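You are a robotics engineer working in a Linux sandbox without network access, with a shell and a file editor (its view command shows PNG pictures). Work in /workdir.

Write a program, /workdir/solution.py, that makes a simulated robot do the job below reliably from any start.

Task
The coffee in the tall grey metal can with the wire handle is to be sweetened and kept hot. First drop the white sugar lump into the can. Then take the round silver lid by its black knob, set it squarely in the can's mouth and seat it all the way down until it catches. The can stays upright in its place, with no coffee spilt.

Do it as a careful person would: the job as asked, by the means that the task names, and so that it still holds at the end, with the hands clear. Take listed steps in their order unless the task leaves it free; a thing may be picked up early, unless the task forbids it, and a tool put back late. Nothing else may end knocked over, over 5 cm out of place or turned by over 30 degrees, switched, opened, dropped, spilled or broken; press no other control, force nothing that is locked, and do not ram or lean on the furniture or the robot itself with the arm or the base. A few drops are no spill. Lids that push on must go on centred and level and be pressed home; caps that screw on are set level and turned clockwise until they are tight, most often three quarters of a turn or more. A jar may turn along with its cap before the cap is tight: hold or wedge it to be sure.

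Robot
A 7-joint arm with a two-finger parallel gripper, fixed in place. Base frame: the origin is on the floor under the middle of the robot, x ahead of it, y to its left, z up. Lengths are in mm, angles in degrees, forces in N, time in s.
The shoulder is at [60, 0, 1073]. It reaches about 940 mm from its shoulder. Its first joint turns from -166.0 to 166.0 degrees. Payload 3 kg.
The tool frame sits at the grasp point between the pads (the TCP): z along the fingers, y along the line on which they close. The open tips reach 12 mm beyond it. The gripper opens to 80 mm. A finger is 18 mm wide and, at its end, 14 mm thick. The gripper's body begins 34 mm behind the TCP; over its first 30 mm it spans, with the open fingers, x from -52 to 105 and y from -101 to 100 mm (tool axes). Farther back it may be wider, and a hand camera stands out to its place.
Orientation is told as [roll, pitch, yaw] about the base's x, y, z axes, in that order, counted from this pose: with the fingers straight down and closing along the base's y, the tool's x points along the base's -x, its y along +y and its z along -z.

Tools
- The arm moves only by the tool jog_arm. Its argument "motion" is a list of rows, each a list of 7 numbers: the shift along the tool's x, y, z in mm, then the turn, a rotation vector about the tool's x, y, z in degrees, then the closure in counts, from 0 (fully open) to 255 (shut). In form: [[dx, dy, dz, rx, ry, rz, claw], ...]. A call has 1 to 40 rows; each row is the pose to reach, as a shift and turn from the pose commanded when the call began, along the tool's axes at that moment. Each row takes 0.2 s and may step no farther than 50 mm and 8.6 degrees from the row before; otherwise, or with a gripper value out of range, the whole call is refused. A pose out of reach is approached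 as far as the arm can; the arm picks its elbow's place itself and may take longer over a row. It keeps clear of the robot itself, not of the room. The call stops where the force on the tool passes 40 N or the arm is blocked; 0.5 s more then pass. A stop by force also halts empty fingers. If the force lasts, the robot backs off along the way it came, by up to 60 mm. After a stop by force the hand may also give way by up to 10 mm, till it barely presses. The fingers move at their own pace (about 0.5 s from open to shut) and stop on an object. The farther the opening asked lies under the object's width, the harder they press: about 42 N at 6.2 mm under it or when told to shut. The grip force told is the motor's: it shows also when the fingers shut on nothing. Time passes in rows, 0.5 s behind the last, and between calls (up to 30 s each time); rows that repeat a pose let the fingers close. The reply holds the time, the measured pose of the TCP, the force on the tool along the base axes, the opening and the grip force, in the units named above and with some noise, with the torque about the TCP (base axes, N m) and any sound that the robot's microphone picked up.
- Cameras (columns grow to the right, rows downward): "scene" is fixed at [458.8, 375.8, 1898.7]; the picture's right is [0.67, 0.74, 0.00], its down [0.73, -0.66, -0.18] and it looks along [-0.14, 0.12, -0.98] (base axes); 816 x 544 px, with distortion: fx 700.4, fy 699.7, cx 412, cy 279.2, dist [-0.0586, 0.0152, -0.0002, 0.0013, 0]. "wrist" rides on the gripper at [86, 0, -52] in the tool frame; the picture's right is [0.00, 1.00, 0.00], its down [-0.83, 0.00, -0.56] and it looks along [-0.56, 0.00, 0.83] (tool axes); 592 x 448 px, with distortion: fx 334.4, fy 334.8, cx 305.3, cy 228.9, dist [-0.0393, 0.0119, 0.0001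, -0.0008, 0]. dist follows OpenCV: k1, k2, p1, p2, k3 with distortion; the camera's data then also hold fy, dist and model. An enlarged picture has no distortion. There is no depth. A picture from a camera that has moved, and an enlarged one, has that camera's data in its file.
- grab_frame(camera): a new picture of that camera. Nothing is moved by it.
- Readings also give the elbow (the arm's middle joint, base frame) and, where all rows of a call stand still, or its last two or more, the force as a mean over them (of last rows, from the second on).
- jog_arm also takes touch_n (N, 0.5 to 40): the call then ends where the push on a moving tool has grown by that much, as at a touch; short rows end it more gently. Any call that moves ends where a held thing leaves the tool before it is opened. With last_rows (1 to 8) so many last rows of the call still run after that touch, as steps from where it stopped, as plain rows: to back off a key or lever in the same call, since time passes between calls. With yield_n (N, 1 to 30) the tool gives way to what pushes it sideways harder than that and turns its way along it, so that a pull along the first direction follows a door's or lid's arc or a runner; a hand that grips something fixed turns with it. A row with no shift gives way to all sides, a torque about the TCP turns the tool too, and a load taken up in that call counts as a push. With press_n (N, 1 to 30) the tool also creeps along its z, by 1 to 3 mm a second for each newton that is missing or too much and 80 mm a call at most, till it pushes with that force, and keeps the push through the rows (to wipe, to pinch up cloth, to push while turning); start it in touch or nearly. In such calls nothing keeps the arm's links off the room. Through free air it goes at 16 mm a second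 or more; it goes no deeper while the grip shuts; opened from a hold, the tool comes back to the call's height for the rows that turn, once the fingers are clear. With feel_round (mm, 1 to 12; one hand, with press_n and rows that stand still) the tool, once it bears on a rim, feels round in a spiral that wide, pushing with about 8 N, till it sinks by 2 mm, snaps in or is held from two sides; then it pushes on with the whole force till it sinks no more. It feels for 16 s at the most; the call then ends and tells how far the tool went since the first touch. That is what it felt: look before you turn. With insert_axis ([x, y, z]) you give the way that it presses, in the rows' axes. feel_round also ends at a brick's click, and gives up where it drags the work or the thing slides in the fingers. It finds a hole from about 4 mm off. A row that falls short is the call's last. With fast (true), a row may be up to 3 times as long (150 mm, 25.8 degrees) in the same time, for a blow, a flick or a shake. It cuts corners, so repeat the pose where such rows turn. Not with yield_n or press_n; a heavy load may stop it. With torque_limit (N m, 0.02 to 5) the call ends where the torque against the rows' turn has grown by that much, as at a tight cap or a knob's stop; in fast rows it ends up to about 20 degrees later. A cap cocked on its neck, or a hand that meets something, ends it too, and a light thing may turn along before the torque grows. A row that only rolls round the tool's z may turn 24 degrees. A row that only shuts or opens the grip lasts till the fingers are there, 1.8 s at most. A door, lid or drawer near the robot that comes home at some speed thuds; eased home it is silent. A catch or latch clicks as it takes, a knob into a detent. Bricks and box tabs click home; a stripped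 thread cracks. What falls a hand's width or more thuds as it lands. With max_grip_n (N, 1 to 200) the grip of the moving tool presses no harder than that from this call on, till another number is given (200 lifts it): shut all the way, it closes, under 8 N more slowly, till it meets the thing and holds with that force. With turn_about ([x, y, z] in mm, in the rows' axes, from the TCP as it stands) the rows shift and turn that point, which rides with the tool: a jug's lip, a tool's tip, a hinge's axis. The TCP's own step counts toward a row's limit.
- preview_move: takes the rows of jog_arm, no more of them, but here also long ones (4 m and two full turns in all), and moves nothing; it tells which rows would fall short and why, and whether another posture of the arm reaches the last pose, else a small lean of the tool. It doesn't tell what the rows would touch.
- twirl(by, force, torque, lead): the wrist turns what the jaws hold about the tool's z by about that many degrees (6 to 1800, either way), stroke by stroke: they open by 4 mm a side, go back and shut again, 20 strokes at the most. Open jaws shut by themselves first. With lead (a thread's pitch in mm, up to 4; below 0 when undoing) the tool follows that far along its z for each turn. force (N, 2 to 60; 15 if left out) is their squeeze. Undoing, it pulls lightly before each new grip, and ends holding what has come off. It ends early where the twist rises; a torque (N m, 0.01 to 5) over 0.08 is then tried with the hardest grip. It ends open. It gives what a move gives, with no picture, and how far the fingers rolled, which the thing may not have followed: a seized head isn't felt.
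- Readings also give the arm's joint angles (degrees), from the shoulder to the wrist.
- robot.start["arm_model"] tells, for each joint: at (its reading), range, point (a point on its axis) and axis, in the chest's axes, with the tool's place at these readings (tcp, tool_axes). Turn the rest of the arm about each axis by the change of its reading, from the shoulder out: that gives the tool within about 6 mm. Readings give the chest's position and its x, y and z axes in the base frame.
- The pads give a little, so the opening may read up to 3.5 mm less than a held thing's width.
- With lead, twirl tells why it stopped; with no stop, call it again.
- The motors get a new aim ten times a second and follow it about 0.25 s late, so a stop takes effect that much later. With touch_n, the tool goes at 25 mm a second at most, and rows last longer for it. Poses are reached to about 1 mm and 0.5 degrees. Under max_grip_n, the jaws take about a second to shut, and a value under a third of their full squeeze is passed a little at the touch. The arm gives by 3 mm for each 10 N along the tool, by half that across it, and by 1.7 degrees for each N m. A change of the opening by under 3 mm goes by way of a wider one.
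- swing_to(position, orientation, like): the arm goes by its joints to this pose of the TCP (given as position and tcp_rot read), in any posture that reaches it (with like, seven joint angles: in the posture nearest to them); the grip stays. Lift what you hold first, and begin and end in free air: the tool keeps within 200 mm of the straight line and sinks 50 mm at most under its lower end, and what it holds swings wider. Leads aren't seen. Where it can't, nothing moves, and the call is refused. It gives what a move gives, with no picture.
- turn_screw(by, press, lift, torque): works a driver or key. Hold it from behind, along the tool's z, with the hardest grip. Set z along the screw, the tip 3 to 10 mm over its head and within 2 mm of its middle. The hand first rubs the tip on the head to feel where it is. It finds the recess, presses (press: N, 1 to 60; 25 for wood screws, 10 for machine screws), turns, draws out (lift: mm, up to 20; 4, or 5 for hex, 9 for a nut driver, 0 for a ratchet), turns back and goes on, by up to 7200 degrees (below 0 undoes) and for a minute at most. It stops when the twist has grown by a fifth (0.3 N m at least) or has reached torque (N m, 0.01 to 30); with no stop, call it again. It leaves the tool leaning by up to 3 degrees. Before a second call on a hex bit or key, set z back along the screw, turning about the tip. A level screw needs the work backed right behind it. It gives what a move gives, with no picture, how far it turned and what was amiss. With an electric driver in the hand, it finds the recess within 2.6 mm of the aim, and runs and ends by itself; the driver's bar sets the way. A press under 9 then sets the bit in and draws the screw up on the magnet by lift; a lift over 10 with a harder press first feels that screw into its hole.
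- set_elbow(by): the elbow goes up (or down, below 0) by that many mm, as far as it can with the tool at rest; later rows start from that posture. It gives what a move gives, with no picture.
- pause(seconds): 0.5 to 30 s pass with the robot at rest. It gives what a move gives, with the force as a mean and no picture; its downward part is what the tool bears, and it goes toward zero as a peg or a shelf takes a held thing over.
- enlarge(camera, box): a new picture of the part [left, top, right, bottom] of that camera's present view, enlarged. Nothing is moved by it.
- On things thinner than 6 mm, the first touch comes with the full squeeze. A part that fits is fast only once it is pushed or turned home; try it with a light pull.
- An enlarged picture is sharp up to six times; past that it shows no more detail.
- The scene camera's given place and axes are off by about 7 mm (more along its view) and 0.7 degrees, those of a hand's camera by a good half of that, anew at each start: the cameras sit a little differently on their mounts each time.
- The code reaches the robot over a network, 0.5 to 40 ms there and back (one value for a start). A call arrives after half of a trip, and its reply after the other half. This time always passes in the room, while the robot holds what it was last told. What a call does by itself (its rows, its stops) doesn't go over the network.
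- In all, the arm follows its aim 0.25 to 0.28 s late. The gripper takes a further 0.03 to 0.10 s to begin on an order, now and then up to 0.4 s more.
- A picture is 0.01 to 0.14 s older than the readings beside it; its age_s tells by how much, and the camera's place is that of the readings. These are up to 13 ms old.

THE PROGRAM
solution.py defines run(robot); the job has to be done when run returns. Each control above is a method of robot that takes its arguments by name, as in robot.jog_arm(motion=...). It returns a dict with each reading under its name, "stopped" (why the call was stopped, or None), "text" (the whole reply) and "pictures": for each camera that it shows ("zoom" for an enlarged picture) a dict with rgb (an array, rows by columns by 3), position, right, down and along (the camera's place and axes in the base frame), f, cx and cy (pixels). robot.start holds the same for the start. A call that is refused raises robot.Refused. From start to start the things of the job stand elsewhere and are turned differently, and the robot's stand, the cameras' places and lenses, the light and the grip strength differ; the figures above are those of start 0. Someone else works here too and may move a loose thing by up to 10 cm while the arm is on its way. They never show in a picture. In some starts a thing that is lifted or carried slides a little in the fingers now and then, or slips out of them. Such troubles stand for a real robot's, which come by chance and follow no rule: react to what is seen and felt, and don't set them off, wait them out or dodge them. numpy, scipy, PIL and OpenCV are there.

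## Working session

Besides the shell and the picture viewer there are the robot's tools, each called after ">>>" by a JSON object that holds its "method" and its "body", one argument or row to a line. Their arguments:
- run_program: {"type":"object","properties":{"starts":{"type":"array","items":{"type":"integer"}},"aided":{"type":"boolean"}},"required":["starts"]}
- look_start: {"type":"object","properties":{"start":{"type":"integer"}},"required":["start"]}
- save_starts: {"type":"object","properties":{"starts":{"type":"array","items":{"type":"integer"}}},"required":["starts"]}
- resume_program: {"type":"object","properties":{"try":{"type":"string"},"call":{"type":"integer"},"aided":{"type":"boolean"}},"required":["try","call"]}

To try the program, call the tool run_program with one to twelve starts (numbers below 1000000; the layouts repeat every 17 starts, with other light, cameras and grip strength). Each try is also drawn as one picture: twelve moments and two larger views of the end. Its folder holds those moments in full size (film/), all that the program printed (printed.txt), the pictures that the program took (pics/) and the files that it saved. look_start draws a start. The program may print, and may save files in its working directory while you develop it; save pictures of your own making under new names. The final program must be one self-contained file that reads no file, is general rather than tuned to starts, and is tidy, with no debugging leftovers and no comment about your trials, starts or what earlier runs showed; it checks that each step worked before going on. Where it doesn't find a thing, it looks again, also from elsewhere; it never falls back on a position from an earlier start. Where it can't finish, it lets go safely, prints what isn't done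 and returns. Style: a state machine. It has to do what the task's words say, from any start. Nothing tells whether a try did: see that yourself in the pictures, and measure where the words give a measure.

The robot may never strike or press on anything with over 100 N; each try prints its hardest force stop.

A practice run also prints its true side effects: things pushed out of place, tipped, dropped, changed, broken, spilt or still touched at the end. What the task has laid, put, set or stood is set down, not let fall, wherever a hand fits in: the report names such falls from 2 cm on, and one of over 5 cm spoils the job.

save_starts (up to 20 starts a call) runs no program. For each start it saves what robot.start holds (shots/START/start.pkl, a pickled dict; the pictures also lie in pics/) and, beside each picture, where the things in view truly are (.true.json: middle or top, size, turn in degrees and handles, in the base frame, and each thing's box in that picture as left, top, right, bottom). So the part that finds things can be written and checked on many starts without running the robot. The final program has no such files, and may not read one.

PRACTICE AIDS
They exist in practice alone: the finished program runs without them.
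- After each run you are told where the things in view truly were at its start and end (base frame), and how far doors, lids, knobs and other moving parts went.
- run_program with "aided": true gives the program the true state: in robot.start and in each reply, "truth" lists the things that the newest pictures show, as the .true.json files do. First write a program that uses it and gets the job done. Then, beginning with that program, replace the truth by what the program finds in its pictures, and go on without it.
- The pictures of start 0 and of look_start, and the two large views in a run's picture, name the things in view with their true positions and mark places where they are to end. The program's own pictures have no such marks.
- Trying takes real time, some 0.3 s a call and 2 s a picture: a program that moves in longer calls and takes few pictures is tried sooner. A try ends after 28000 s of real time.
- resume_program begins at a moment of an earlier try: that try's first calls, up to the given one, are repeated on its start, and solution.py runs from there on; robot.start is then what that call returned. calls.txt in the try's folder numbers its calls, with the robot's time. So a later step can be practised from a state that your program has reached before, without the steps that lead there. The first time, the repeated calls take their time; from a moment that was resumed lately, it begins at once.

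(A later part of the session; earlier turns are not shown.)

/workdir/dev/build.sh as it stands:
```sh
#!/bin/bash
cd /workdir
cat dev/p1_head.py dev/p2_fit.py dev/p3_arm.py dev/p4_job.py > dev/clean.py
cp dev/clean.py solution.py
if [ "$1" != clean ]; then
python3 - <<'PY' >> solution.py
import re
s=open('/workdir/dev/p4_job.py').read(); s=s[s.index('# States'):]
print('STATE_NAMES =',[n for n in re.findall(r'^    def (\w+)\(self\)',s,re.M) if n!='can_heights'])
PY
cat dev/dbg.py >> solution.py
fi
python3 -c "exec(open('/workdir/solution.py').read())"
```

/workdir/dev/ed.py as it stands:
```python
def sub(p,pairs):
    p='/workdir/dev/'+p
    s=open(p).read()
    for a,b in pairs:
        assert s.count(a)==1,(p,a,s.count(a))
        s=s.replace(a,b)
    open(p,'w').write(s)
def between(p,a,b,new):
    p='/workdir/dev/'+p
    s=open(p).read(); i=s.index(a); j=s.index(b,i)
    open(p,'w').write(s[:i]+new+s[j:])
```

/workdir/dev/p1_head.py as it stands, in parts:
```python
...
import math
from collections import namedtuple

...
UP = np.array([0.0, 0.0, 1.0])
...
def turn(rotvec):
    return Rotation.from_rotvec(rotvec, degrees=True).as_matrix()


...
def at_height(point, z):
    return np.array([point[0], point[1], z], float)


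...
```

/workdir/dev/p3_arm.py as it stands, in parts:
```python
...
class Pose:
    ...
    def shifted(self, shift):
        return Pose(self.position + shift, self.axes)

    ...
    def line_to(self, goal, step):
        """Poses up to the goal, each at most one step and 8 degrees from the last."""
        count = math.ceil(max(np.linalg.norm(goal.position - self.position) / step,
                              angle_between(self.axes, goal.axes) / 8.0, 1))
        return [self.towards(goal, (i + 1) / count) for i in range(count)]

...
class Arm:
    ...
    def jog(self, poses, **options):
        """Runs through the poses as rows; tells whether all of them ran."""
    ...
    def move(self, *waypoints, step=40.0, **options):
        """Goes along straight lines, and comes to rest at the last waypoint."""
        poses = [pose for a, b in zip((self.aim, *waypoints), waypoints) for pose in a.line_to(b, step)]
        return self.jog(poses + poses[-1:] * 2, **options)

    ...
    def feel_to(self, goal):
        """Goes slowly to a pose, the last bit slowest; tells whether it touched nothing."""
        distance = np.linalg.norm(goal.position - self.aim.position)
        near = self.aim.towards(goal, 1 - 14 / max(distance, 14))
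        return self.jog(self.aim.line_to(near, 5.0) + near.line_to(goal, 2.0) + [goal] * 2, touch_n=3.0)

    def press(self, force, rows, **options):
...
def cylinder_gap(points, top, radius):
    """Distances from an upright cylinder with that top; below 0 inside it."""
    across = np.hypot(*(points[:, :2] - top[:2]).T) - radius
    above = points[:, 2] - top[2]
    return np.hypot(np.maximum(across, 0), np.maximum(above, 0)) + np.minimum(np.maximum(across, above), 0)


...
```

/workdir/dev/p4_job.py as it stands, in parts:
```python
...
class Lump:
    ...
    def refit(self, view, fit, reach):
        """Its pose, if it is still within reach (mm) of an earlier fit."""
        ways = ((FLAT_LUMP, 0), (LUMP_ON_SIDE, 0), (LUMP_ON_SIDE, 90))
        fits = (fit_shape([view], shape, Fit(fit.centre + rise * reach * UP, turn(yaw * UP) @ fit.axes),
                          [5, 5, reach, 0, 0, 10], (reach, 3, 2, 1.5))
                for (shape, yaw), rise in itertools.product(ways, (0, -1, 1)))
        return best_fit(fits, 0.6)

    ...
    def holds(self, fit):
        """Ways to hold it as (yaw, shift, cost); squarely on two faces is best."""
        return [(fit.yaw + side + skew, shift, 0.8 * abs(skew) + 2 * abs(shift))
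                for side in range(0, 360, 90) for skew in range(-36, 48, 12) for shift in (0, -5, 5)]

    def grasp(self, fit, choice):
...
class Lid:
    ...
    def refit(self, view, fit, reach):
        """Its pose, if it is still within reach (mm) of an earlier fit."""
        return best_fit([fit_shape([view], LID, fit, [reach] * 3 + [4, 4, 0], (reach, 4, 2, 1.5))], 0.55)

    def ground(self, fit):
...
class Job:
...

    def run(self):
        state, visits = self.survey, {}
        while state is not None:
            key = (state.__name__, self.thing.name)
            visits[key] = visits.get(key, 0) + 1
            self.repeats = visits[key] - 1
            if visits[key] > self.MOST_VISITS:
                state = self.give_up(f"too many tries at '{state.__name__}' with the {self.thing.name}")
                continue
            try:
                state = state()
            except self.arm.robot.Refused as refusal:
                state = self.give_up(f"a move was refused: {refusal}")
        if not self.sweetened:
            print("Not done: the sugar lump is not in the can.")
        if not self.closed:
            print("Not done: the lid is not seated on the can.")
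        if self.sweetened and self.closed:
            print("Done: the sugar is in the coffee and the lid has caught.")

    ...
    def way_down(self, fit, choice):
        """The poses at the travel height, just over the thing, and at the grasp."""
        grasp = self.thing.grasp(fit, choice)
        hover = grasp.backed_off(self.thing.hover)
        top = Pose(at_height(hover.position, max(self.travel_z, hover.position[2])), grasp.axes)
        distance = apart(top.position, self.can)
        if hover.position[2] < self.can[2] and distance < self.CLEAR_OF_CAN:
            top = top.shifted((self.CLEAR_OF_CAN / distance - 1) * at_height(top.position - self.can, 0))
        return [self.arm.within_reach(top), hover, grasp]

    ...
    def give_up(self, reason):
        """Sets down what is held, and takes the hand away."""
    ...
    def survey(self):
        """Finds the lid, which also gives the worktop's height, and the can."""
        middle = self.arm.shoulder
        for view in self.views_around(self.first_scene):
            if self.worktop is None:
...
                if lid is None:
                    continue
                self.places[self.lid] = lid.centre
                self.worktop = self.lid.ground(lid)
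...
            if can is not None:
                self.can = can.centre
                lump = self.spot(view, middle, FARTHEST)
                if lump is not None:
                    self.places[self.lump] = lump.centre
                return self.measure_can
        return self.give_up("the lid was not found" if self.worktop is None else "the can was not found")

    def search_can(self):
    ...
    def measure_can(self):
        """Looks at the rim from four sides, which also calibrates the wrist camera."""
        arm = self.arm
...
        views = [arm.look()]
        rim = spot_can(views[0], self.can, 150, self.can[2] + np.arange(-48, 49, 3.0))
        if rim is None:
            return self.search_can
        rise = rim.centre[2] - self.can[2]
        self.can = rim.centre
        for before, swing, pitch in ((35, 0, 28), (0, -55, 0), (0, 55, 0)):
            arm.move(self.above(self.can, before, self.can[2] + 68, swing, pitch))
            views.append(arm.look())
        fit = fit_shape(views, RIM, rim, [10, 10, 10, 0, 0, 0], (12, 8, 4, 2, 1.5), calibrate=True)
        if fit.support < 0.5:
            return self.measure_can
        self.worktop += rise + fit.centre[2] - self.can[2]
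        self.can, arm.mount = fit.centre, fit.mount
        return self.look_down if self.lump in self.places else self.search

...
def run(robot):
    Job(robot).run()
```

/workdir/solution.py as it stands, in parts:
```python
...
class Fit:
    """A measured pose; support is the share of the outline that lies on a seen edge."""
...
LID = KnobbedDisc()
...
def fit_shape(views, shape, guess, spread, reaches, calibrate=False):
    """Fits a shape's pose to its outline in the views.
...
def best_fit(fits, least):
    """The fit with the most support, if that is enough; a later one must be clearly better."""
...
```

```bash
cd /workdir && python3 - <<'E'
import sys; sys.path.insert(0,'dev')
from ed import *
sub('p3_arm.py',[
("        poses = [pose for a, b in zip((self.aim, *waypoints), waypoints) for pose in a.line_to(b, step)]\n",
 "        legs = zip((self.aim, *waypoints), waypoints)\n        poses = [pose for a, b in legs for pose in a.line_to(b, step)]\n"),
("        return self.jog(self.aim.line_to(near, 5.0) + near.line_to(goal, 2.0) + [goal] * 2, touch_n=3.0)\n",
 "        poses = self.aim.line_to(near, 5.0) + near.line_to(goal, 2.0)\n        return self.jog(poses + [goal] * 2, touch_n=3.0)\n"),
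("    return np.hypot(np.maximum(across, 0), np.maximum(above, 0)) + np.minimum(np.maximum(across, above), 0)\n",
 "    outside = np.hypot(np.maximum(across, 0), np.maximum(above, 0))\n    return outside + np.minimum(np.maximum(across, above), 0)\n"),
])
sub('p4_job.py',[
('''        fits = (fit_shape([view], shape, Fit(fit.centre + rise * reach * UP, turn(yaw * UP) @ fit.axes),
                          [5, 5, reach, 0, 0, 10], (reach, 3, 2, 1.5))
                for (shape, yaw), rise in itertools.product(ways, (0, -1, 1)))
''','''        fits = (fit_shape([view], shape, Fit(fit.centre + rise * UP, turn(yaw * UP) @ fit.axes),
                          [5, 5, reach, 0, 0, 10], (reach, 3, 2, 1.5))
                for (shape, yaw), rise in itertools.product(ways, (0, -reach, reach)))
'''),
('''        return [(fit.yaw + side + skew, shift, 0.8 * abs(skew) + 2 * abs(shift))
                for side in range(0, 360, 90) for skew in range(-36, 48, 12) for shift in (0, -5, 5)]
''','''        ways = itertools.product(range(0, 360, 90), range(-36, 48, 12), (0, -5, 5))
        return [(fit.yaw + side + skew, shift, 0.8 * abs(skew) + 2 * abs(shift))
                for side, skew, shift in ways]
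'''),
("        return best_fit([fit_shape([view], LID, fit, [reach] * 3 + [4, 4, 0], (reach, 4, 2, 1.5))], 0.55)\n",
 "        fit = fit_shape([view], LID, fit, [reach] * 3 + [4, 4, 0], (reach, 4, 2, 1.5))\n        return fit if fit.support >= 0.55 else None\n"),
('''            top = top.shifted((self.CLEAR_OF_CAN / distance - 1) * at_height(top.position - self.can, 0))
''','''            outward = at_height(top.position - self.can, 0) / max(distance, 1.0)
            top = top.shifted((self.CLEAR_OF_CAN - distance) * outward)
'''),
('''        return self.give_up("the lid was not found" if self.worktop is None else "the can was not found")
''','''        return self.give_up(f"the {'lid' if self.worktop is None else 'can'} was not found")
'''),
("        if fit.support < 0.5:\n            return self.measure_can","        if fit.support < 0.45:\n            return self.measure_can"),
])
between('p4_job.py','    def run(self):','        if not self.sweetened:','''    def run(self):
        state, visits = self.survey, Counter()
        while state is not None:
            step = f"'{state.__name__}' with the {self.thing.name}"
            self.repeats = visits[step]
            visits[step] += 1
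            try:
                tired = self.repeats >= self.MOST_VISITS
                state = self.give_up(f"too many tries at {step}") if tired else state()
            except self.arm.robot.Refused as refusal:
                state = self.give_up(f"a move was refused: {refusal}")
''')
sub('p1_head.py',[("import namedtuple","import Counter, namedtuple")])
E
dev/build.sh clean; awk 'length>100{print FILENAME": "FNR": "$0}' solution.py; sed -n '/the state machine/,$p' solution.py
```

```text
# ---------------------------------------------------------- the state machine

class Job:
    """Each state is a method that does one step, checks it and returns the next state."""
    MOST_VISITS = 12
    TRAVEL_HEIGHT = 75.0    # of the TCP above the can's rim
    CLEAR_OF_CAN = 190.0    # from its axis, the hand passes it in any pose

    def __init__(self, robot):
        self.arm = Arm(robot)
        self.first_scene = View(robot.start["pictures"]["scene"])
        self.lump, self.lid = Lump(), Lid()
        self.thing = self.lump      # the thing being fetched
        self.places = {}            # where each loose thing was last seen
        self.worktop = None
        self.can = None
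        self.sighting = None        # the thing's latest fit, and the view from above
        self.overview = None
        self.choice = None          # how it is grasped
        self.blocked = []           # axes at which the hand touched something
        self.dead_ends = []         # places where a close look showed no such thing
        self.path = []              # from the travel height down to the grasp
        self.lid_in_hand = None
        self.may_be_in_can = False
        self.repeats = 0            # earlier visits to the present state with this thing
        self.sweetened = False
        self.closed = False

    def run(self):
        state, visits = self.survey, Counter()
        while state is not None:
            step = f"'{state.__name__}' with the {self.thing.name}"
            self.repeats = visits[step]
            visits[step] += 1
            try:
                tired = self.repeats >= self.MOST_VISITS
                state = self.give_up(f"too many tries at {step}") if tired else state()
            except self.arm.robot.Refused as refusal:
                state = self.give_up(f"a move was refused: {refusal}")
        if not self.sweetened:
            print("Not done: the sugar lump is not in the can.")
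        if not self.closed:
            print("Not done: the lid is not seated on the can.")
        if self.sweetened and self.closed:
            print("Done: the sugar is in the coffee and the lid has caught.")

    # Helpers

    @property
    def travel_z(self):
        return self.can[2] + self.TRAVEL_HEIGHT

    def can_heights(self):
        """The heights at which the rim may be, on the worktop or on a burner."""
        return self.worktop + CAN_HEIGHT + np.arange(-10, 140, 15.0)

    def swings(self):
        """Swings of the hand, in such an order that each new look is from elsewhere."""
        return np.roll([0, 40, -40, 55, -55], -self.repeats)

    def forget_setbacks(self):
        self.blocked, self.dead_ends, self.may_be_in_can = [], [], False

    def holding(self):
        least, most = self.thing.widths
        return self.arm.claw == 255 and least < self.arm.opening < most

    def rise(self):
        """Takes the hand up to the travel height, back along its path if it came by one."""
        arm = self.arm
        z = arm.pose.position[2]
        way = [pose for pose in reversed(self.path[:-1]) if pose.position[2] > z + 3]
        if not way and self.can is not None and z < self.travel_z - 10:
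            way = [arm.within_reach(Pose(at_height(arm.aim.position, self.travel_z), arm.aim.axes))]
        arrived = not way or arm.move(*way)
        if arrived:
            self.path = []
        return arrived

    def travel(self, goal):
        """Goes to a pose without passing under the travel height on the way."""
        arm = self.arm
        if not self.rise():
            return False
        way = [arm.within_reach(goal)]
        if arm.pose.position[2] > goal.position[2] + 60:
            way.insert(0, Pose(at_height(arm.aim.position, goal.position[2] + 50), arm.aim.axes))
        return arm.move(*way)

    def above(self, point, before, z, swing=0.0, pitch=0.0):
        """A pose short of a point, with the wrist camera turned to it."""
        yaw = self.arm.bearing(point) + swing
        return Pose(at_height(point, z) - before * heading(yaw), tool_axes(yaw, pitch))

    def stand_back(self, bearing):
        z = self.arm.pose.position[2] if self.can is None else self.travel_z + 60
        place = at_height(self.arm.shoulder + 400 * heading(bearing), z)
        self.travel(Pose(place, tool_axes(bearing)))

    def views_around(self, first=None):
        """Pictures of the whole place, with the arm standing elsewhere each time."""
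        arm = self.arm
        yield first or arm.look("scene")
        bearing = arm.bearing(arm.pose.position if self.can is None else self.can)
        for swing in (15, 45, -20):
            self.stand_back(bearing + swing)
            yield arm.look("scene")
            yield arm.look()

    def track_can(self, view):
        """Updates the can's place from a view of its rim; tells whether it showed."""
        fit = fit_shape([view], RIM, Fit(self.can), [4, 4, 0, 0, 0, 0], (6, 3, 2))
        if fit.support < 0.6:
            return False
        self.can = fit.centre
        return True

    def track_worktop(self, view):
        """Updates the worktop's height from the lid that lies on it, if that shows well."""
        lid = self.lid.spot(view, self.places[self.lid], 170, self.worktop)
        if lid is not None and lid.support > 0.85:
            self.places[self.lid] = lid.centre
            self.worktop = self.lid.ground(lid)

    def take_lid_in_hand(self, fit):
        """Keeps the lid's pose in the tool's frame."""
        pose = self.arm.pose
        self.lid_in_hand = Fit(pose.axes.T @ (fit.centre - pose.position), pose.axes.T @ fit.axes)

    def held_lid(self):
        pose = self.arm.pose
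        return Fit(pose.to_base(self.lid_in_hand.centre), pose.axes @ self.lid_in_hand.axes)

    def see_held_lid(self, view):
        """Measures the lid in the fingers, which it may have slid or rolled in."""
        lid = self.held_lid()
        rolls = ((0, 0), (8, 0), (-8, 0), (0, 8), (0, -8), (0, 18), (0, -18))
        guesses = (Fit(lid.centre, turn(self.arm.pose.axes[:, :2] @ roll) @ lid.axes)
                   for roll in rolls)
        fit = best_fit((fit_shape([view], LID, guess, [3, 3, 4, 8, 8, 0], (6, 4, 2, 1.5))
                        for guess in guesses), 0.55)
        if fit is not None:
            self.take_lid_in_hand(fit)
        return fit

    def hide_held_lid(self, view):
        if self.thing is self.lid and self.holding():
            lid = self.held_lid()
            disc = drum(-EDGE_DROP * UP, LID_R + 1, LID_DROP - EDGE_DROP)
            view.cover(lid.centre + disc @ lid.axes.T)

    def seating_pose(self, height):
        """The tool's pose that holds the lid level and centred, so high above its seat."""
        axes = self.arm.aim.axes
        axes = upright(axes @ self.lid_in_hand.axes[:, 2]) @ axes
        return Pose(self.can + (LID_DROP + height) * UP - axes @ self.lid_in_hand.centre, axes)

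    def spot(self, view, around, half):
        """The pose of the thing being fetched, if the view shows it within the arm's range."""
        if self.thing is self.lump:
            view.cover(drum(self.can, CAN_R, CAN_HEIGHT))
            view.cover(drum(self.places[self.lid] - EDGE_DROP * UP, LID_R + 1, 3))
        for _ in range(4):
            fit = self.thing.spot(view, around, half, self.worktop)
            if fit is None or NEAREST < apart(fit.centre, self.arm.shoulder) < FARTHEST:
                return fit
            view.cover(drum(fit.centre + 12 * UP, 15, 24))
        return None

    def way_down(self, fit, choice):
        """The poses at the travel height, just over the thing, and at the grasp."""
        grasp = self.thing.grasp(fit, choice)
        hover = grasp.backed_off(self.thing.hover)
        top = Pose(at_height(hover.position, max(self.travel_z, hover.position[2])), grasp.axes)
        distance = apart(top.position, self.can)
        if hover.position[2] < self.can[2] and distance < self.CLEAR_OF_CAN:
            outward = at_height(top.position - self.can, 0) / max(distance, 1.0)
            top = top.shifted((self.CLEAR_OF_CAN - distance) * outward)
        return [self.arm.within_reach(top), hover, grasp]

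    def go_down(self):
        """Follows the path to just over the thing; tells whether it touched nothing."""
        top, hover, _ = self.path
        return self.arm.move(top) and self.arm.move(hover, touch_n=4.0)

    def choose_grasp(self, fit):
        """The grasp that is in reach and keeps the hand clearest; None if there is none."""
        arm, thing = self.arm, self.thing
        cylinders = [(self.can, CAN_R + 2), (self.can - CAN_HEIGHT * UP, CAN_R + 28)]
        if thing is self.lump:
            lid = self.places[self.lid]
            cylinders += [(lid - STEM_DROP * UP, LID_R), (lid + 6 * UP, KNOB_R)]
        near = Surroundings(self.overview, fit.centre, thing.radius, thing.ground(fit), cylinders)
        options = []
        for (yaw, shift, cost), pitch in itertools.product(thing.holds(fit), (0, 6, 12, 18, 25)):
            swing = abs((yaw - arm.bearing(fit.centre) + 180) % 360 - 180)
            if swing <= 120:
                options.append((cost + pitch + swing / 15, Choice(yaw, pitch, shift)))
        least, best = math.inf, None
        for cost, choice in sorted(options):
            if cost >= least:
                break
            path = self.way_down(fit, choice)
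            slack = min(arm.slack(pose) for pose in path)
            cost += near.risk(arm, path, thing.opening) + max(0, 15 - slack)
            cost += sum(200 * math.exp(-(angle_between(path[-1].axes, axes) / 20) ** 2)
                        for axes in self.blocked)
            if slack > 6 and cost < least:
                least, best = cost, choice
        return best

    def set_down(self):
        """Sets the held thing down where it was taken from, and lets it go."""
        if self.rise():
            self.path = self.way_down(self.sighting, self.choice)
            if self.go_down():
                self.arm.feel_to(self.path[-1].shifted(-3 * UP))
        self.arm.grip(self.thing.opening)

    def give_up(self, reason):
        """Sets down what is held, and takes the hand away."""
        print(f"Giving up: {reason}.")
        try:
            if self.holding():
                self.set_down()
            if self.can is not None:
                self.withdraw()
        except self.arm.robot.Refused as refusal:
            print(f"The hand could not be withdrawn: {refusal}")

    # States: getting to know the place

    def survey(self):
        """Finds the lid, which also gives the worktop's height, and the can."""
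        middle = self.arm.shoulder
        for view in self.views_around(self.first_scene):
            if self.worktop is None:
                lid = spot_lid(view, middle, FARTHEST, LID_DROP + np.arange(*WORKTOP_RANGE, 15.0))
                if lid is None:
                    continue
                self.places[self.lid] = lid.centre
                self.worktop = self.lid.ground(lid)
            can = spot_can(view, middle, FARTHEST, self.can_heights())
            if can is not None:
                self.can = can.centre
                lump = self.spot(view, middle, FARTHEST)
                if lump is not None:
                    self.places[self.lump] = lump.centre
                return self.measure_can
        return self.give_up(f"the {'lid' if self.worktop is None else 'can'} was not found")

    def search_can(self):
        """Finds the can anew, when it is not where it was."""
        arm = self.arm
        for view in self.views_around():
            can = spot_can(view, arm.shoulder, FARTHEST, self.can_heights())
            if can is None:
                continue
            self.can = at_height(can.centre, self.can[2])
            if not arm.mount.any():
                return self.measure_can
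            self.travel(self.above(self.can, -20, self.can[2] + 110))
            close = arm.look()
            self.hide_held_lid(close)
            can = spot_can(close, self.can, 90, [self.can[2]])
            if can is not None:
                self.can = at_height(can.centre, self.can[2])
            return self.carry
        return self.give_up("the can was not found")

    def measure_can(self):
        """Looks at the rim from four sides, which also calibrates the wrist camera."""
        arm = self.arm
        self.travel(self.above(self.can, 25, self.can[2] + 85, self.swings()[0]))
        views = [arm.look()]
        rim = spot_can(views[0], self.can, 150, self.can[2] + np.arange(-48, 49, 3.0))
        if rim is None:
            return self.search_can
        rise = rim.centre[2] - self.can[2]
        self.can = rim.centre
        for before, swing, pitch in ((35, 0, 28), (0, -55, 0), (0, 55, 0)):
            arm.move(self.above(self.can, before, self.can[2] + 68, swing, pitch))
            views.append(arm.look())
        fit = fit_shape(views, RIM, rim, [10, 10, 10, 0, 0, 0], (12, 8, 4, 2, 1.5), calibrate=True)
        if fit.support < 0.45:
            return self.measure_can
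        self.worktop += rise + fit.centre[2] - self.can[2]
        self.can, arm.mount = fit.centre, fit.mount
        return self.look_down if self.lump in self.places else self.search

    # States: fetching the lump or the lid

    def search(self):
        """Looks everywhere for the thing, except where it has proved not to be."""
        if len(self.dead_ends) < 5:
            for view in self.views_around():
                for place in self.dead_ends:
                    view.cover(drum(place + 12 * UP, 15, 24))
                fit = self.spot(view, self.arm.shoulder, FARTHEST)
                if fit is not None:
                    self.places[self.thing] = fit.centre
                    return self.look_down
        if self.may_be_in_can:
            print("The sugar lump fell at the can's mouth and lies nowhere else: it is in the can.")
            return self.sweeten_done
        return self.give_up(f"the {self.thing.name} was not found")

    def look_down(self):
        """Finds the thing from the travel height, and chooses how to grasp it."""
        arm, place = self.arm, self.places[self.thing]
        self.rise()
        arm.set_opening(FULL_OPENING)
        for swing in self.swings()[:2]:
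            self.travel(self.above(place, 45, max(self.travel_z, place[2] + 180), swing))
            self.overview = arm.look()
            if self.thing is self.lump:
                self.track_worktop(self.overview)
            fit = self.spot(self.overview, place, 170)
            if fit is not None:
                self.sighting, self.places[self.thing] = fit, fit.centre
                self.choice = self.choose_grasp(fit)
                if self.choice is None:
                    return self.give_up(f"the hand cannot get at the {self.thing.name}")
                return self.reach
        self.dead_ends.append(place)
        return self.search

    def reach(self):
        """Brings the open fingers around the thing, looking again on the way and at the end."""
        arm, thing = self.arm, self.thing
        self.path = self.way_down(self.sighting, self.choice)
        arm.set_opening(thing.opening)
        if not self.go_down():
            self.blocked.append(self.path[1].axes)
            return self.look_down
        fit = thing.refit(arm.look(), self.sighting, 8)
        if fit is None:
            return self.look_down
        if thing is self.lump:
            twist = (fit.yaw - self.sighting.yaw + 45) % 90 - 45
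            self.choice = self.choice._replace(yaw=self.choice.yaw + np.clip(twist, -5, 5))
        self.sighting = fit
        self.path = self.way_down(fit, self.choice)
        for _ in range(3):
            grasp = self.path[-1]
            if not arm.feel_to(grasp):
                if arm.pose.position[2] > grasp.position[2] + 4:
                    self.blocked.append(grasp.axes)
                    return self.look_down
                arm.move(arm.pose.shifted(2 * UP))
            fit = thing.refit(arm.look(), fit, 4)
            if fit is None:
                return self.look_down
            self.sighting = fit
            self.path = self.way_down(fit, self.choice)
            if apart(self.path[-1].position, arm.pose.position) < 1.5:
                break
            arm.aim = arm.pose
        return self.grasp

    def grasp(self):
        arm = self.arm
        arm.grip(0, max_grip_n=self.thing.squeeze)
        if not self.holding():
            arm.grip(self.thing.opening)
            return self.look_down
        if self.thing is self.lid:
            self.take_lid_in_hand(self.sighting)
        self.forget_setbacks()
        arm.sounds = ""
        return self.carry

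    def carry(self):
        """Takes the thing over the can, and checks that both are where they should be."""
        arm = self.arm
        z = self.travel_z if self.thing is self.lump else self.travel_z + 17
        arrived = self.travel(self.above(self.can, 0, z, pitch=self.choice.pitch))
        if not self.holding():
            return self.lost
        if not arrived:
            return self.carry
        view = arm.look()
        if self.thing is self.lid and self.see_held_lid(view) is None:
            return self.put_back
        self.hide_held_lid(view)
        if not self.track_can(view):
            return self.search_can
        return self.drop_lump if self.thing is self.lump else self.align_lid

    def lost(self):
        """The thing has left the fingers: it is sought under the place where it did."""
        arm = self.arm
        arm.grip(self.thing.opening)
        print(f"The {self.thing.name} slipped out of the fingers.")
        position = arm.pose.position
        distance = apart(position, self.can)
        self.places[self.thing] = at_height(position, self.worktop)
        if distance < CAN_R + 20 and "thud" not in arm.sounds:
            if self.thing is self.lid:
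                self.places[self.lid] = self.can + LID_DROP * UP
            elif distance < RIM_R - 20 and position[2] < self.can[2] + 15:
                return self.sweeten_done
            else:
                self.may_be_in_can = True
        return self.look_down

    def put_back(self):
        """Sets the thing down, to grasp it anew."""
        self.set_down()
        return self.look_down

    # States: the sugar

    def drop_lump(self):
        """Lets the lump go inside the can's mouth."""
        arm = self.arm
        axes = tool_axes(arm.bearing(self.can))
        arrived = (arm.move(Pose(self.can + 30 * UP, axes), step=20.0)
                   and arm.feel_to(Pose(self.can - 12 * UP, axes)))
        if not self.holding():
            return self.lost
        if not arrived:
            return self.carry
        arm.grip(arm.opening + 10)
        self.rise()
        arm.grip(0)
        return self.drop_lump if self.holding() else self.sweeten_done

    def sweeten_done(self):
        self.sweetened = True
        self.thing = self.lid
        self.forget_setbacks()
        return self.look_down

    # States: the lid

    def align_lid(self):
        """Holds the lid level and centred just over the mouth."""
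        arm = self.arm
        for height in (14, 8, 6, 6):
            arm.settle(self.seating_pose(height))
            if not self.holding():
                return self.lost
            lid = self.see_held_lid(arm.look())
            if lid is None:
                return self.carry
            if height < 10 and apart(lid.centre, self.can) < 1.0 and lid.tilt < 1.5:
                break
        return self.press_lid

    def press_lid(self):
        """Sets the lid on the mouth and presses until it catches."""
        arm = self.arm
        arm.sounds = ""
        arm.feel_to(self.seating_pose(-8))
        if not self.holding():
            return self.lost
        arm.press(min(20 + 5 * self.repeats, 30), 12)
        if "snap" not in arm.sounds and self.holding():
            arm.press(25, 20, feel_round=4)
        arm.press(2, 8)
        if "snap" in arm.sounds and "pop" not in arm.sounds:
            return self.release_lid
        return self.carry if self.holding() else self.lost

    def release_lid(self):
        """Lets go, and sees that the lid has stayed level and centred on the can."""
        arm = self.arm
        arm.grip(self.lid.opening)
        self.rise()
        seat = Fit(self.can + LID_DROP * UP)
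        for swing in self.swings()[:3]:
            self.travel(self.above(self.can, 0, self.travel_z, swing))
            lid = fit_shape([arm.look()], LID, seat, [5, 5, 5, 5, 5, 0], (6, 3, 2))
            if lid.support > 0.5 and np.linalg.norm(lid.centre - seat.centre) < 5 and lid.tilt < 4:
                self.closed = "pop" not in arm.sounds
                break
        self.places[self.lid] = seat.centre
        return self.withdraw if self.closed else self.look_down

    def withdraw(self):
        self.stand_back(self.arm.bearing(self.can) + 15)


def run(robot):
    Job(robot).run()
```

```bash
cd /workdir && ls && ls dev && wc -l solution.py && cat dev/build.sh
```

```text
dev
dev_bak_021
pics
runs
shots
solution.py
start0
base.py
build.sh
clean.py
dbg.py
ed.py
ex1.py
ex2.py
ex3.py
ex4.py
ex5.py
ex6.py
fault.py
fit1.py
geo.py
lumpstat.py
mont.py
moved.py
off.py
p1_head.py
p2_fit.py
p3_arm.py
p4_job.py
pl.py
slip.sh
stale.py
summ.py
t1.py
t2.py
t3.py
t4.py
t_coarse.py
t_scene.py
x0.npy
1254 solution.py
#!/bin/bash
cd /workdir
cat dev/p1_head.py dev/p2_fit.py dev/p3_arm.py dev/p4_job.py > dev/clean.py
cp dev/clean.py solution.py
if [ "$1" != clean ]; then
python3 - <<'PY' >> solution.py
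import re
s=open('/workdir/dev/p4_job.py').read(); s=s[s.index('# States'):]
print('STATE_NAMES =',[n for n in re.findall(r'^    def (\w+)\(self\)',s,re.M) if n!='can_heights'])
PY
cat dev/dbg.py >> solution.py
fi
python3 -c "exec(open('/workdir/solution.py').read())"
```

```bash
cd /workdir && cat dev/p4_job.py
```

```text
# ----------------------------------------------------------- the loose things

class Lump:
    name = "sugar lump"
    opening = 34.0
    squeeze = 15.0
    widths = (9.0, 27.0)
    radius = 18.0
    hover = 50.0

    def spot(self, view, around, half, worktop):
        for rise, spread in ((7, 3), (30, 20), (65, 20)):
            fit = spot_lump(view, at_height(around, worktop + rise), half, spread)
            if fit is not None:
                return fit
        return None

    def refit(self, view, fit, reach):
        """Its pose, if it is still within reach (mm) of an earlier fit."""
        ways = ((FLAT_LUMP, 0), (LUMP_ON_SIDE, 0), (LUMP_ON_SIDE, 90))
        fits = (fit_shape([view], shape, Fit(fit.centre + rise * UP, turn(yaw * UP) @ fit.axes),
                          [5, 5, reach, 0, 0, 10], (reach, 3, 2, 1.5))
                for (shape, yaw), rise in itertools.product(ways, (0, -reach, reach)))
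        return best_fit(fits, 0.6)

    def ground(self, fit):
        return fit.centre[2] - fit.shape.size[2] / 2

    def holds(self, fit):
        """Ways to hold it as (yaw, shift, cost); squarely on two faces is best."""
        ways = itertools.product(range(0, 360, 90), range(-36, 48, 12), (0, -5, 5))
        return [(fit.yaw + side + skew, shift, 0.8 * abs(skew) + 2 * abs(shift))
                for side, skew, shift in ways]

    def grasp(self, fit, choice):
        axes = tool_axes(choice.yaw, choice.pitch)
        lowest = (fingertips(self.opening) @ axes.T)[:, 2].min()
        rise = self.ground(fit) + 4.0 - lowest - fit.centre[2]
        aside = choice.shift * heading(choice.yaw)
        return Pose(fit.centre + aside - axes[:, 2] * rise / -axes[2, 2], axes)


class Lid:
    name = "lid"
    opening = 46.0
    squeeze = 200.0
    widths = (6.0, 26.0)
    radius = LID_R + 8
    hover = 45.0

    def spot(self, view, around, half, worktop):
        for low, high in ((-10, 120), (120, 320)):
            fit = spot_lid(view, around, half, worktop + np.arange(low, high, 12.0))
            if fit is not None:
                return fit
        return None

    def refit(self, view, fit, reach):
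        """Its pose, if it is still within reach (mm) of an earlier fit."""
        fit = fit_shape([view], LID, fit, [reach] * 3 + [4, 4, 0], (reach, 4, 2, 1.5))
        return fit if fit.support >= 0.55 else None

    def ground(self, fit):
        return fit.centre[2] - LID_DROP

    def holds(self, fit):
        return [(yaw, 0, 0) for yaw in range(0, 360, 15)]

    def grasp(self, fit, choice):
        normal = fit.axes[:, 2] if fit.tilt > 3 else UP
        return Pose(fit.centre - normal, upright(normal).T @ tool_axes(choice.yaw, choice.pitch))


def upright(normal):
    """The shortest turn that brings a direction to the vertical."""
    axis = np.cross(normal, UP)
    size = np.linalg.norm(axis)
    return turn(axis / max(size, 1e-9) * math.degrees(math.atan2(size, normal[2])))


# ---------------------------------------------------------- the state machine

class Job:
    """Each state is a method that does one step, checks it and returns the next state."""
    MOST_VISITS = 12
    TRAVEL_HEIGHT = 75.0    # of the TCP above the can's rim
    CLEAR_OF_CAN = 190.0    # from its axis, the hand passes it in any pose

    def __init__(self, robot):
        self.arm = Arm(robot)
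        self.first_scene = View(robot.start["pictures"]["scene"])
        self.lump, self.lid = Lump(), Lid()
        self.thing = self.lump      # the thing being fetched
        self.places = {}            # where each loose thing was last seen
        self.worktop = None
        self.can = None
        self.sighting = None        # the thing's latest fit, and the view from above
        self.overview = None
        self.choice = None          # how it is grasped
        self.blocked = []           # axes at which the hand touched something
        self.dead_ends = []         # places where a close look showed no such thing
        self.path = []              # from the travel height down to the grasp
        self.lid_in_hand = None
        self.may_be_in_can = False
        self.repeats = 0            # earlier visits to the present state with this thing
        self.sweetened = False
        self.closed = False

    def run(self):
        state, visits = self.survey, Counter()
        while state is not None:
            step = f"'{state.__name__}' with the {self.thing.name}"
            self.repeats = visits[step]
            visits[step] += 1
            try:
                tired = self.repeats >= self.MOST_VISITS
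                state = self.give_up(f"too many tries at {step}") if tired else state()
            except self.arm.robot.Refused as refusal:
                state = self.give_up(f"a move was refused: {refusal}")
        if not self.sweetened:
            print("Not done: the sugar lump is not in the can.")
        if not self.closed:
            print("Not done: the lid is not seated on the can.")
        if self.sweetened and self.closed:
            print("Done: the sugar is in the coffee and the lid has caught.")

    # Helpers

    @property
    def travel_z(self):
        return self.can[2] + self.TRAVEL_HEIGHT

    def can_heights(self):
        """The heights at which the rim may be, on the worktop or on a burner."""
        return self.worktop + CAN_HEIGHT + np.arange(-10, 140, 15.0)

    def swings(self):
        """Swings of the hand, in such an order that each new look is from elsewhere."""
        return np.roll([0, 40, -40, 55, -55], -self.repeats)

    def forget_setbacks(self):
        self.blocked, self.dead_ends, self.may_be_in_can = [], [], False

    def holding(self):
        least, most = self.thing.widths
        return self.arm.claw == 255 and least < self.arm.opening < most

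    def rise(self):
        """Takes the hand up to the travel height, back along its path if it came by one."""
        arm = self.arm
        z = arm.pose.position[2]
        way = [pose for pose in reversed(self.path[:-1]) if pose.position[2] > z + 3]
        if not way and self.can is not None and z < self.travel_z - 10:
            way = [arm.within_reach(Pose(at_height(arm.aim.position, self.travel_z), arm.aim.axes))]
        arrived = not way or arm.move(*way)
        if arrived:
            self.path = []
        return arrived

    def travel(self, goal):
        """Goes to a pose without passing under the travel height on the way."""
        arm = self.arm
        if not self.rise():
            return False
        way = [arm.within_reach(goal)]
        if arm.pose.position[2] > goal.position[2] + 60:
            way.insert(0, Pose(at_height(arm.aim.position, goal.position[2] + 50), arm.aim.axes))
        return arm.move(*way)

    def above(self, point, before, z, swing=0.0, pitch=0.0):
        """A pose short of a point, with the wrist camera turned to it."""
        yaw = self.arm.bearing(point) + swing
        return Pose(at_height(point, z) - before * heading(yaw), tool_axes(yaw, pitch))

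    def stand_back(self, bearing):
        z = self.arm.pose.position[2] if self.can is None else self.travel_z + 60
        place = at_height(self.arm.shoulder + 400 * heading(bearing), z)
        self.travel(Pose(place, tool_axes(bearing)))

    def views_around(self, first=None):
        """Pictures of the whole place, with the arm standing elsewhere each time."""
        arm = self.arm
        yield first or arm.look("scene")
        bearing = arm.bearing(arm.pose.position if self.can is None else self.can)
        for swing in (15, 45, -20):
            self.stand_back(bearing + swing)
            yield arm.look("scene")
            yield arm.look()

    def track_can(self, view):
        """Updates the can's place from a view of its rim; tells whether it showed."""
        fit = fit_shape([view], RIM, Fit(self.can), [4, 4, 0, 0, 0, 0], (6, 3, 2))
        if fit.support < 0.6:
            return False
        self.can = fit.centre
        return True

    def track_worktop(self, view):
        """Updates the worktop's height from the lid that lies on it, if that shows well."""
        lid = self.lid.spot(view, self.places[self.lid], 170, self.worktop)
        if lid is not None and lid.support > 0.85:
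            self.places[self.lid] = lid.centre
            self.worktop = self.lid.ground(lid)

    def take_lid_in_hand(self, fit):
        """Keeps the lid's pose in the tool's frame."""
        pose = self.arm.pose
        self.lid_in_hand = Fit(pose.axes.T @ (fit.centre - pose.position), pose.axes.T @ fit.axes)

    def held_lid(self):
        pose = self.arm.pose
        return Fit(pose.to_base(self.lid_in_hand.centre), pose.axes @ self.lid_in_hand.axes)

    def see_held_lid(self, view):
        """Measures the lid in the fingers, which it may have slid or rolled in."""
        lid = self.held_lid()
        rolls = ((0, 0), (8, 0), (-8, 0), (0, 8), (0, -8), (0, 18), (0, -18))
        guesses = (Fit(lid.centre, turn(self.arm.pose.axes[:, :2] @ roll) @ lid.axes)
                   for roll in rolls)
        fit = best_fit((fit_shape([view], LID, guess, [3, 3, 4, 8, 8, 0], (6, 4, 2, 1.5))
                        for guess in guesses), 0.55)
        if fit is not None:
            self.take_lid_in_hand(fit)
        return fit

    def hide_held_lid(self, view):
        if self.thing is self.lid and self.holding():
            lid = self.held_lid()
            disc = drum(-EDGE_DROP * UP, LID_R + 1, LID_DROP - EDGE_DROP)
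            view.cover(lid.centre + disc @ lid.axes.T)

    def seating_pose(self, height):
        """The tool's pose that holds the lid level and centred, so high above its seat."""
        axes = self.arm.aim.axes
        axes = upright(axes @ self.lid_in_hand.axes[:, 2]) @ axes
        return Pose(self.can + (LID_DROP + height) * UP - axes @ self.lid_in_hand.centre, axes)

    def spot(self, view, around, half):
        """The pose of the thing being fetched, if the view shows it within the arm's range."""
        if self.thing is self.lump:
            view.cover(drum(self.can, CAN_R, CAN_HEIGHT))
            view.cover(drum(self.places[self.lid] - EDGE_DROP * UP, LID_R + 1, 3))
        for _ in range(4):
            fit = self.thing.spot(view, around, half, self.worktop)
            if fit is None or NEAREST < apart(fit.centre, self.arm.shoulder) < FARTHEST:
                return fit
            view.cover(drum(fit.centre + 12 * UP, 15, 24))
        return None

    def way_down(self, fit, choice):
        """The poses at the travel height, just over the thing, and at the grasp."""
        grasp = self.thing.grasp(fit, choice)
        hover = grasp.backed_off(self.thing.hover)
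        top = Pose(at_height(hover.position, max(self.travel_z, hover.position[2])), grasp.axes)
        distance = apart(top.position, self.can)
        if hover.position[2] < self.can[2] and distance < self.CLEAR_OF_CAN:
            outward = at_height(top.position - self.can, 0) / max(distance, 1.0)
            top = top.shifted((self.CLEAR_OF_CAN - distance) * outward)
        return [self.arm.within_reach(top), hover, grasp]

    def go_down(self):
        """Follows the path to just over the thing; tells whether it touched nothing."""
        top, hover, _ = self.path
        return self.arm.move(top) and self.arm.move(hover, touch_n=4.0)

    def choose_grasp(self, fit):
        """The grasp that is in reach and keeps the hand clearest; None if there is none."""
        arm, thing = self.arm, self.thing
        cylinders = [(self.can, CAN_R + 2), (self.can - CAN_HEIGHT * UP, CAN_R + 28)]
        if thing is self.lump:
            lid = self.places[self.lid]
            cylinders += [(lid - STEM_DROP * UP, LID_R), (lid + 6 * UP, KNOB_R)]
        near = Surroundings(self.overview, fit.centre, thing.radius, thing.ground(fit), cylinders)
        options = []
        for (yaw, shift, cost), pitch in itertools.product(thing.holds(fit), (0, 6, 12, 18, 25)):
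            swing = abs((yaw - arm.bearing(fit.centre) + 180) % 360 - 180)
            if swing <= 120:
                options.append((cost + pitch + swing / 15, Choice(yaw, pitch, shift)))
        least, best = math.inf, None
        for cost, choice in sorted(options):
            if cost >= least:
                break
            path = self.way_down(fit, choice)
            slack = min(arm.slack(pose) for pose in path)
            cost += near.risk(arm, path, thing.opening) + max(0, 15 - slack)
            cost += sum(200 * math.exp(-(angle_between(path[-1].axes, axes) / 20) ** 2)
                        for axes in self.blocked)
            if slack > 6 and cost < least:
                least, best = cost, choice
        return best

    def set_down(self):
        """Sets the held thing down where it was taken from, and lets it go."""
        if self.rise():
            self.path = self.way_down(self.sighting, self.choice)
            if self.go_down():
                self.arm.feel_to(self.path[-1].shifted(-3 * UP))
        self.arm.grip(self.thing.opening)

    def give_up(self, reason):
        """Sets down what is held, and takes the hand away."""
        print(f"Giving up: {reason}.")
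        try:
            if self.holding():
                self.set_down()
            if self.can is not None:
                self.withdraw()
        except self.arm.robot.Refused as refusal:
            print(f"The hand could not be withdrawn: {refusal}")

    # States: getting to know the place

    def survey(self):
        """Finds the lid, which also gives the worktop's height, and the can."""
        middle = self.arm.shoulder
        for view in self.views_around(self.first_scene):
            if self.worktop is None:
                lid = spot_lid(view, middle, FARTHEST, LID_DROP + np.arange(*WORKTOP_RANGE, 15.0))
                if lid is None:
                    continue
                self.places[self.lid] = lid.centre
                self.worktop = self.lid.ground(lid)
            can = spot_can(view, middle, FARTHEST, self.can_heights())
            if can is not None:
                self.can = can.centre
                lump = self.spot(view, middle, FARTHEST)
                if lump is not None:
                    self.places[self.lump] = lump.centre
                return self.measure_can
        return self.give_up(f"the {'lid' if self.worktop is None else 'can'} was not found")

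    def search_can(self):
        """Finds the can anew, when it is not where it was."""
        arm = self.arm
        for view in self.views_around():
            can = spot_can(view, arm.shoulder, FARTHEST, self.can_heights())
            if can is None:
                continue
            self.can = at_height(can.centre, self.can[2])
            if not arm.mount.any():
                return self.measure_can
            self.travel(self.above(self.can, -20, self.can[2] + 110))
            close = arm.look()
            self.hide_held_lid(close)
            can = spot_can(close, self.can, 90, [self.can[2]])
            if can is not None:
                self.can = at_height(can.centre, self.can[2])
            return self.carry
        return self.give_up("the can was not found")

    def measure_can(self):
        """Looks at the rim from four sides, which also calibrates the wrist camera."""
        arm = self.arm
        self.travel(self.above(self.can, 25, self.can[2] + 85, self.swings()[0]))
        views = [arm.look()]
        rim = spot_can(views[0], self.can, 150, self.can[2] + np.arange(-48, 49, 3.0))
        if rim is None:
            return self.search_can
        rise = rim.centre[2] - self.can[2]
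        self.can = rim.centre
        for before, swing, pitch in ((35, 0, 28), (0, -55, 0), (0, 55, 0)):
            arm.move(self.above(self.can, before, self.can[2] + 68, swing, pitch))
            views.append(arm.look())
        fit = fit_shape(views, RIM, rim, [10, 10, 10, 0, 0, 0], (12, 8, 4, 2, 1.5), calibrate=True)
        if fit.support < 0.45:
            return self.measure_can
        self.worktop += rise + fit.centre[2] - self.can[2]
        self.can, arm.mount = fit.centre, fit.mount
        return self.look_down if self.lump in self.places else self.search

    # States: fetching the lump or the lid

    def search(self):
        """Looks everywhere for the thing, except where it has proved not to be."""
        if len(self.dead_ends) < 5:
            for view in self.views_around():
                for place in self.dead_ends:
                    view.cover(drum(place + 12 * UP, 15, 24))
                fit = self.spot(view, self.arm.shoulder, FARTHEST)
                if fit is not None:
                    self.places[self.thing] = fit.centre
                    return self.look_down
        if self.may_be_in_can:
            print("The sugar lump fell at the can's mouth and lies nowhere else: it is in the can.")
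            return self.sweeten_done
        return self.give_up(f"the {self.thing.name} was not found")

    def look_down(self):
        """Finds the thing from the travel height, and chooses how to grasp it."""
        arm, place = self.arm, self.places[self.thing]
        self.rise()
        arm.set_opening(FULL_OPENING)
        for swing in self.swings()[:2]:
            self.travel(self.above(place, 45, max(self.travel_z, place[2] + 180), swing))
            self.overview = arm.look()
            if self.thing is self.lump:
                self.track_worktop(self.overview)
            fit = self.spot(self.overview, place, 170)
            if fit is not None:
                self.sighting, self.places[self.thing] = fit, fit.centre
                self.choice = self.choose_grasp(fit)
                if self.choice is None:
                    return self.give_up(f"the hand cannot get at the {self.thing.name}")
                return self.reach
        self.dead_ends.append(place)
        return self.search

    def reach(self):
        """Brings the open fingers around the thing, looking again on the way and at the end."""
        arm, thing = self.arm, self.thing
        self.path = self.way_down(self.sighting, self.choice)
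        arm.set_opening(thing.opening)
        if not self.go_down():
            self.blocked.append(self.path[1].axes)
            return self.look_down
        fit = thing.refit(arm.look(), self.sighting, 8)
        if fit is None:
            return self.look_down
        if thing is self.lump:
            twist = (fit.yaw - self.sighting.yaw + 45) % 90 - 45
            self.choice = self.choice._replace(yaw=self.choice.yaw + np.clip(twist, -5, 5))
        self.sighting = fit
        self.path = self.way_down(fit, self.choice)
        for _ in range(3):
            grasp = self.path[-1]
            if not arm.feel_to(grasp):
                if arm.pose.position[2] > grasp.position[2] + 4:
                    self.blocked.append(grasp.axes)
                    return self.look_down
                arm.move(arm.pose.shifted(2 * UP))
            fit = thing.refit(arm.look(), fit, 4)
            if fit is None:
                return self.look_down
            self.sighting = fit
            self.path = self.way_down(fit, self.choice)
            if apart(self.path[-1].position, arm.pose.position) < 1.5:
                break
            arm.aim = arm.pose
        return self.grasp

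    def grasp(self):
        arm = self.arm
        arm.grip(0, max_grip_n=self.thing.squeeze)
        if not self.holding():
            arm.grip(self.thing.opening)
            return self.look_down
        if self.thing is self.lid:
            self.take_lid_in_hand(self.sighting)
        self.forget_setbacks()
        arm.sounds = ""
        return self.carry

    def carry(self):
        """Takes the thing over the can, and checks that both are where they should be."""
        arm = self.arm
        z = self.travel_z if self.thing is self.lump else self.travel_z + 17
        arrived = self.travel(self.above(self.can, 0, z, pitch=self.choice.pitch))
        if not self.holding():
            return self.lost
        if not arrived:
            return self.carry
        view = arm.look()
        if self.thing is self.lid and self.see_held_lid(view) is None:
            return self.put_back
        self.hide_held_lid(view)
        if not self.track_can(view):
            return self.search_can
        return self.drop_lump if self.thing is self.lump else self.align_lid

    def lost(self):
        """The thing has left the fingers: it is sought under the place where it did."""
        arm = self.arm
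        arm.grip(self.thing.opening)
        print(f"The {self.thing.name} slipped out of the fingers.")
        position = arm.pose.position
        distance = apart(position, self.can)
        self.places[self.thing] = at_height(position, self.worktop)
        if distance < CAN_R + 20 and "thud" not in arm.sounds:
            if self.thing is self.lid:
                self.places[self.lid] = self.can + LID_DROP * UP
            elif distance < RIM_R - 20 and position[2] < self.can[2] + 15:
                return self.sweeten_done
            else:
                self.may_be_in_can = True
        return self.look_down

    def put_back(self):
        """Sets the thing down, to grasp it anew."""
        self.set_down()
        return self.look_down

    # States: the sugar

    def drop_lump(self):
        """Lets the lump go inside the can's mouth."""
        arm = self.arm
        axes = tool_axes(arm.bearing(self.can))
        arrived = (arm.move(Pose(self.can + 30 * UP, axes), step=20.0)
                   and arm.feel_to(Pose(self.can - 12 * UP, axes)))
        if not self.holding():
            return self.lost
        if not arrived:
            return self.carry
        arm.grip(arm.opening + 10)
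        self.rise()
        arm.grip(0)
        return self.drop_lump if self.holding() else self.sweeten_done

    def sweeten_done(self):
        self.sweetened = True
        self.thing = self.lid
        self.forget_setbacks()
        return self.look_down

    # States: the lid

    def align_lid(self):
        """Holds the lid level and centred just over the mouth."""
        arm = self.arm
        for height in (14, 8, 6, 6):
            arm.settle(self.seating_pose(height))
            if not self.holding():
                return self.lost
            lid = self.see_held_lid(arm.look())
            if lid is None:
                return self.carry
            if height < 10 and apart(lid.centre, self.can) < 1.0 and lid.tilt < 1.5:
                break
        return self.press_lid

    def press_lid(self):
        """Sets the lid on the mouth and presses until it catches."""
        arm = self.arm
        arm.sounds = ""
        arm.feel_to(self.seating_pose(-8))
        if not self.holding():
            return self.lost
        arm.press(min(20 + 5 * self.repeats, 30), 12)
        if "snap" not in arm.sounds and self.holding():
            arm.press(25, 20, feel_round=4)
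        arm.press(2, 8)
        if "snap" in arm.sounds and "pop" not in arm.sounds:
            return self.release_lid
        return self.carry if self.holding() else self.lost

    def release_lid(self):
        """Lets go, and sees that the lid has stayed level and centred on the can."""
        arm = self.arm
        arm.grip(self.lid.opening)
        self.rise()
        seat = Fit(self.can + LID_DROP * UP)
        for swing in self.swings()[:3]:
            self.travel(self.above(self.can, 0, self.travel_z, swing))
            lid = fit_shape([arm.look()], LID, seat, [5, 5, 5, 5, 5, 0], (6, 3, 2))
            if lid.support > 0.5 and np.linalg.norm(lid.centre - seat.centre) < 5 and lid.tilt < 4:
                self.closed = "pop" not in arm.sounds
                break
        self.places[self.lid] = seat.centre
        return self.withdraw if self.closed else self.look_down

    def withdraw(self):
        self.stand_back(self.arm.bearing(self.can) + 15)


def run(robot):
    Job(robot).run()
```

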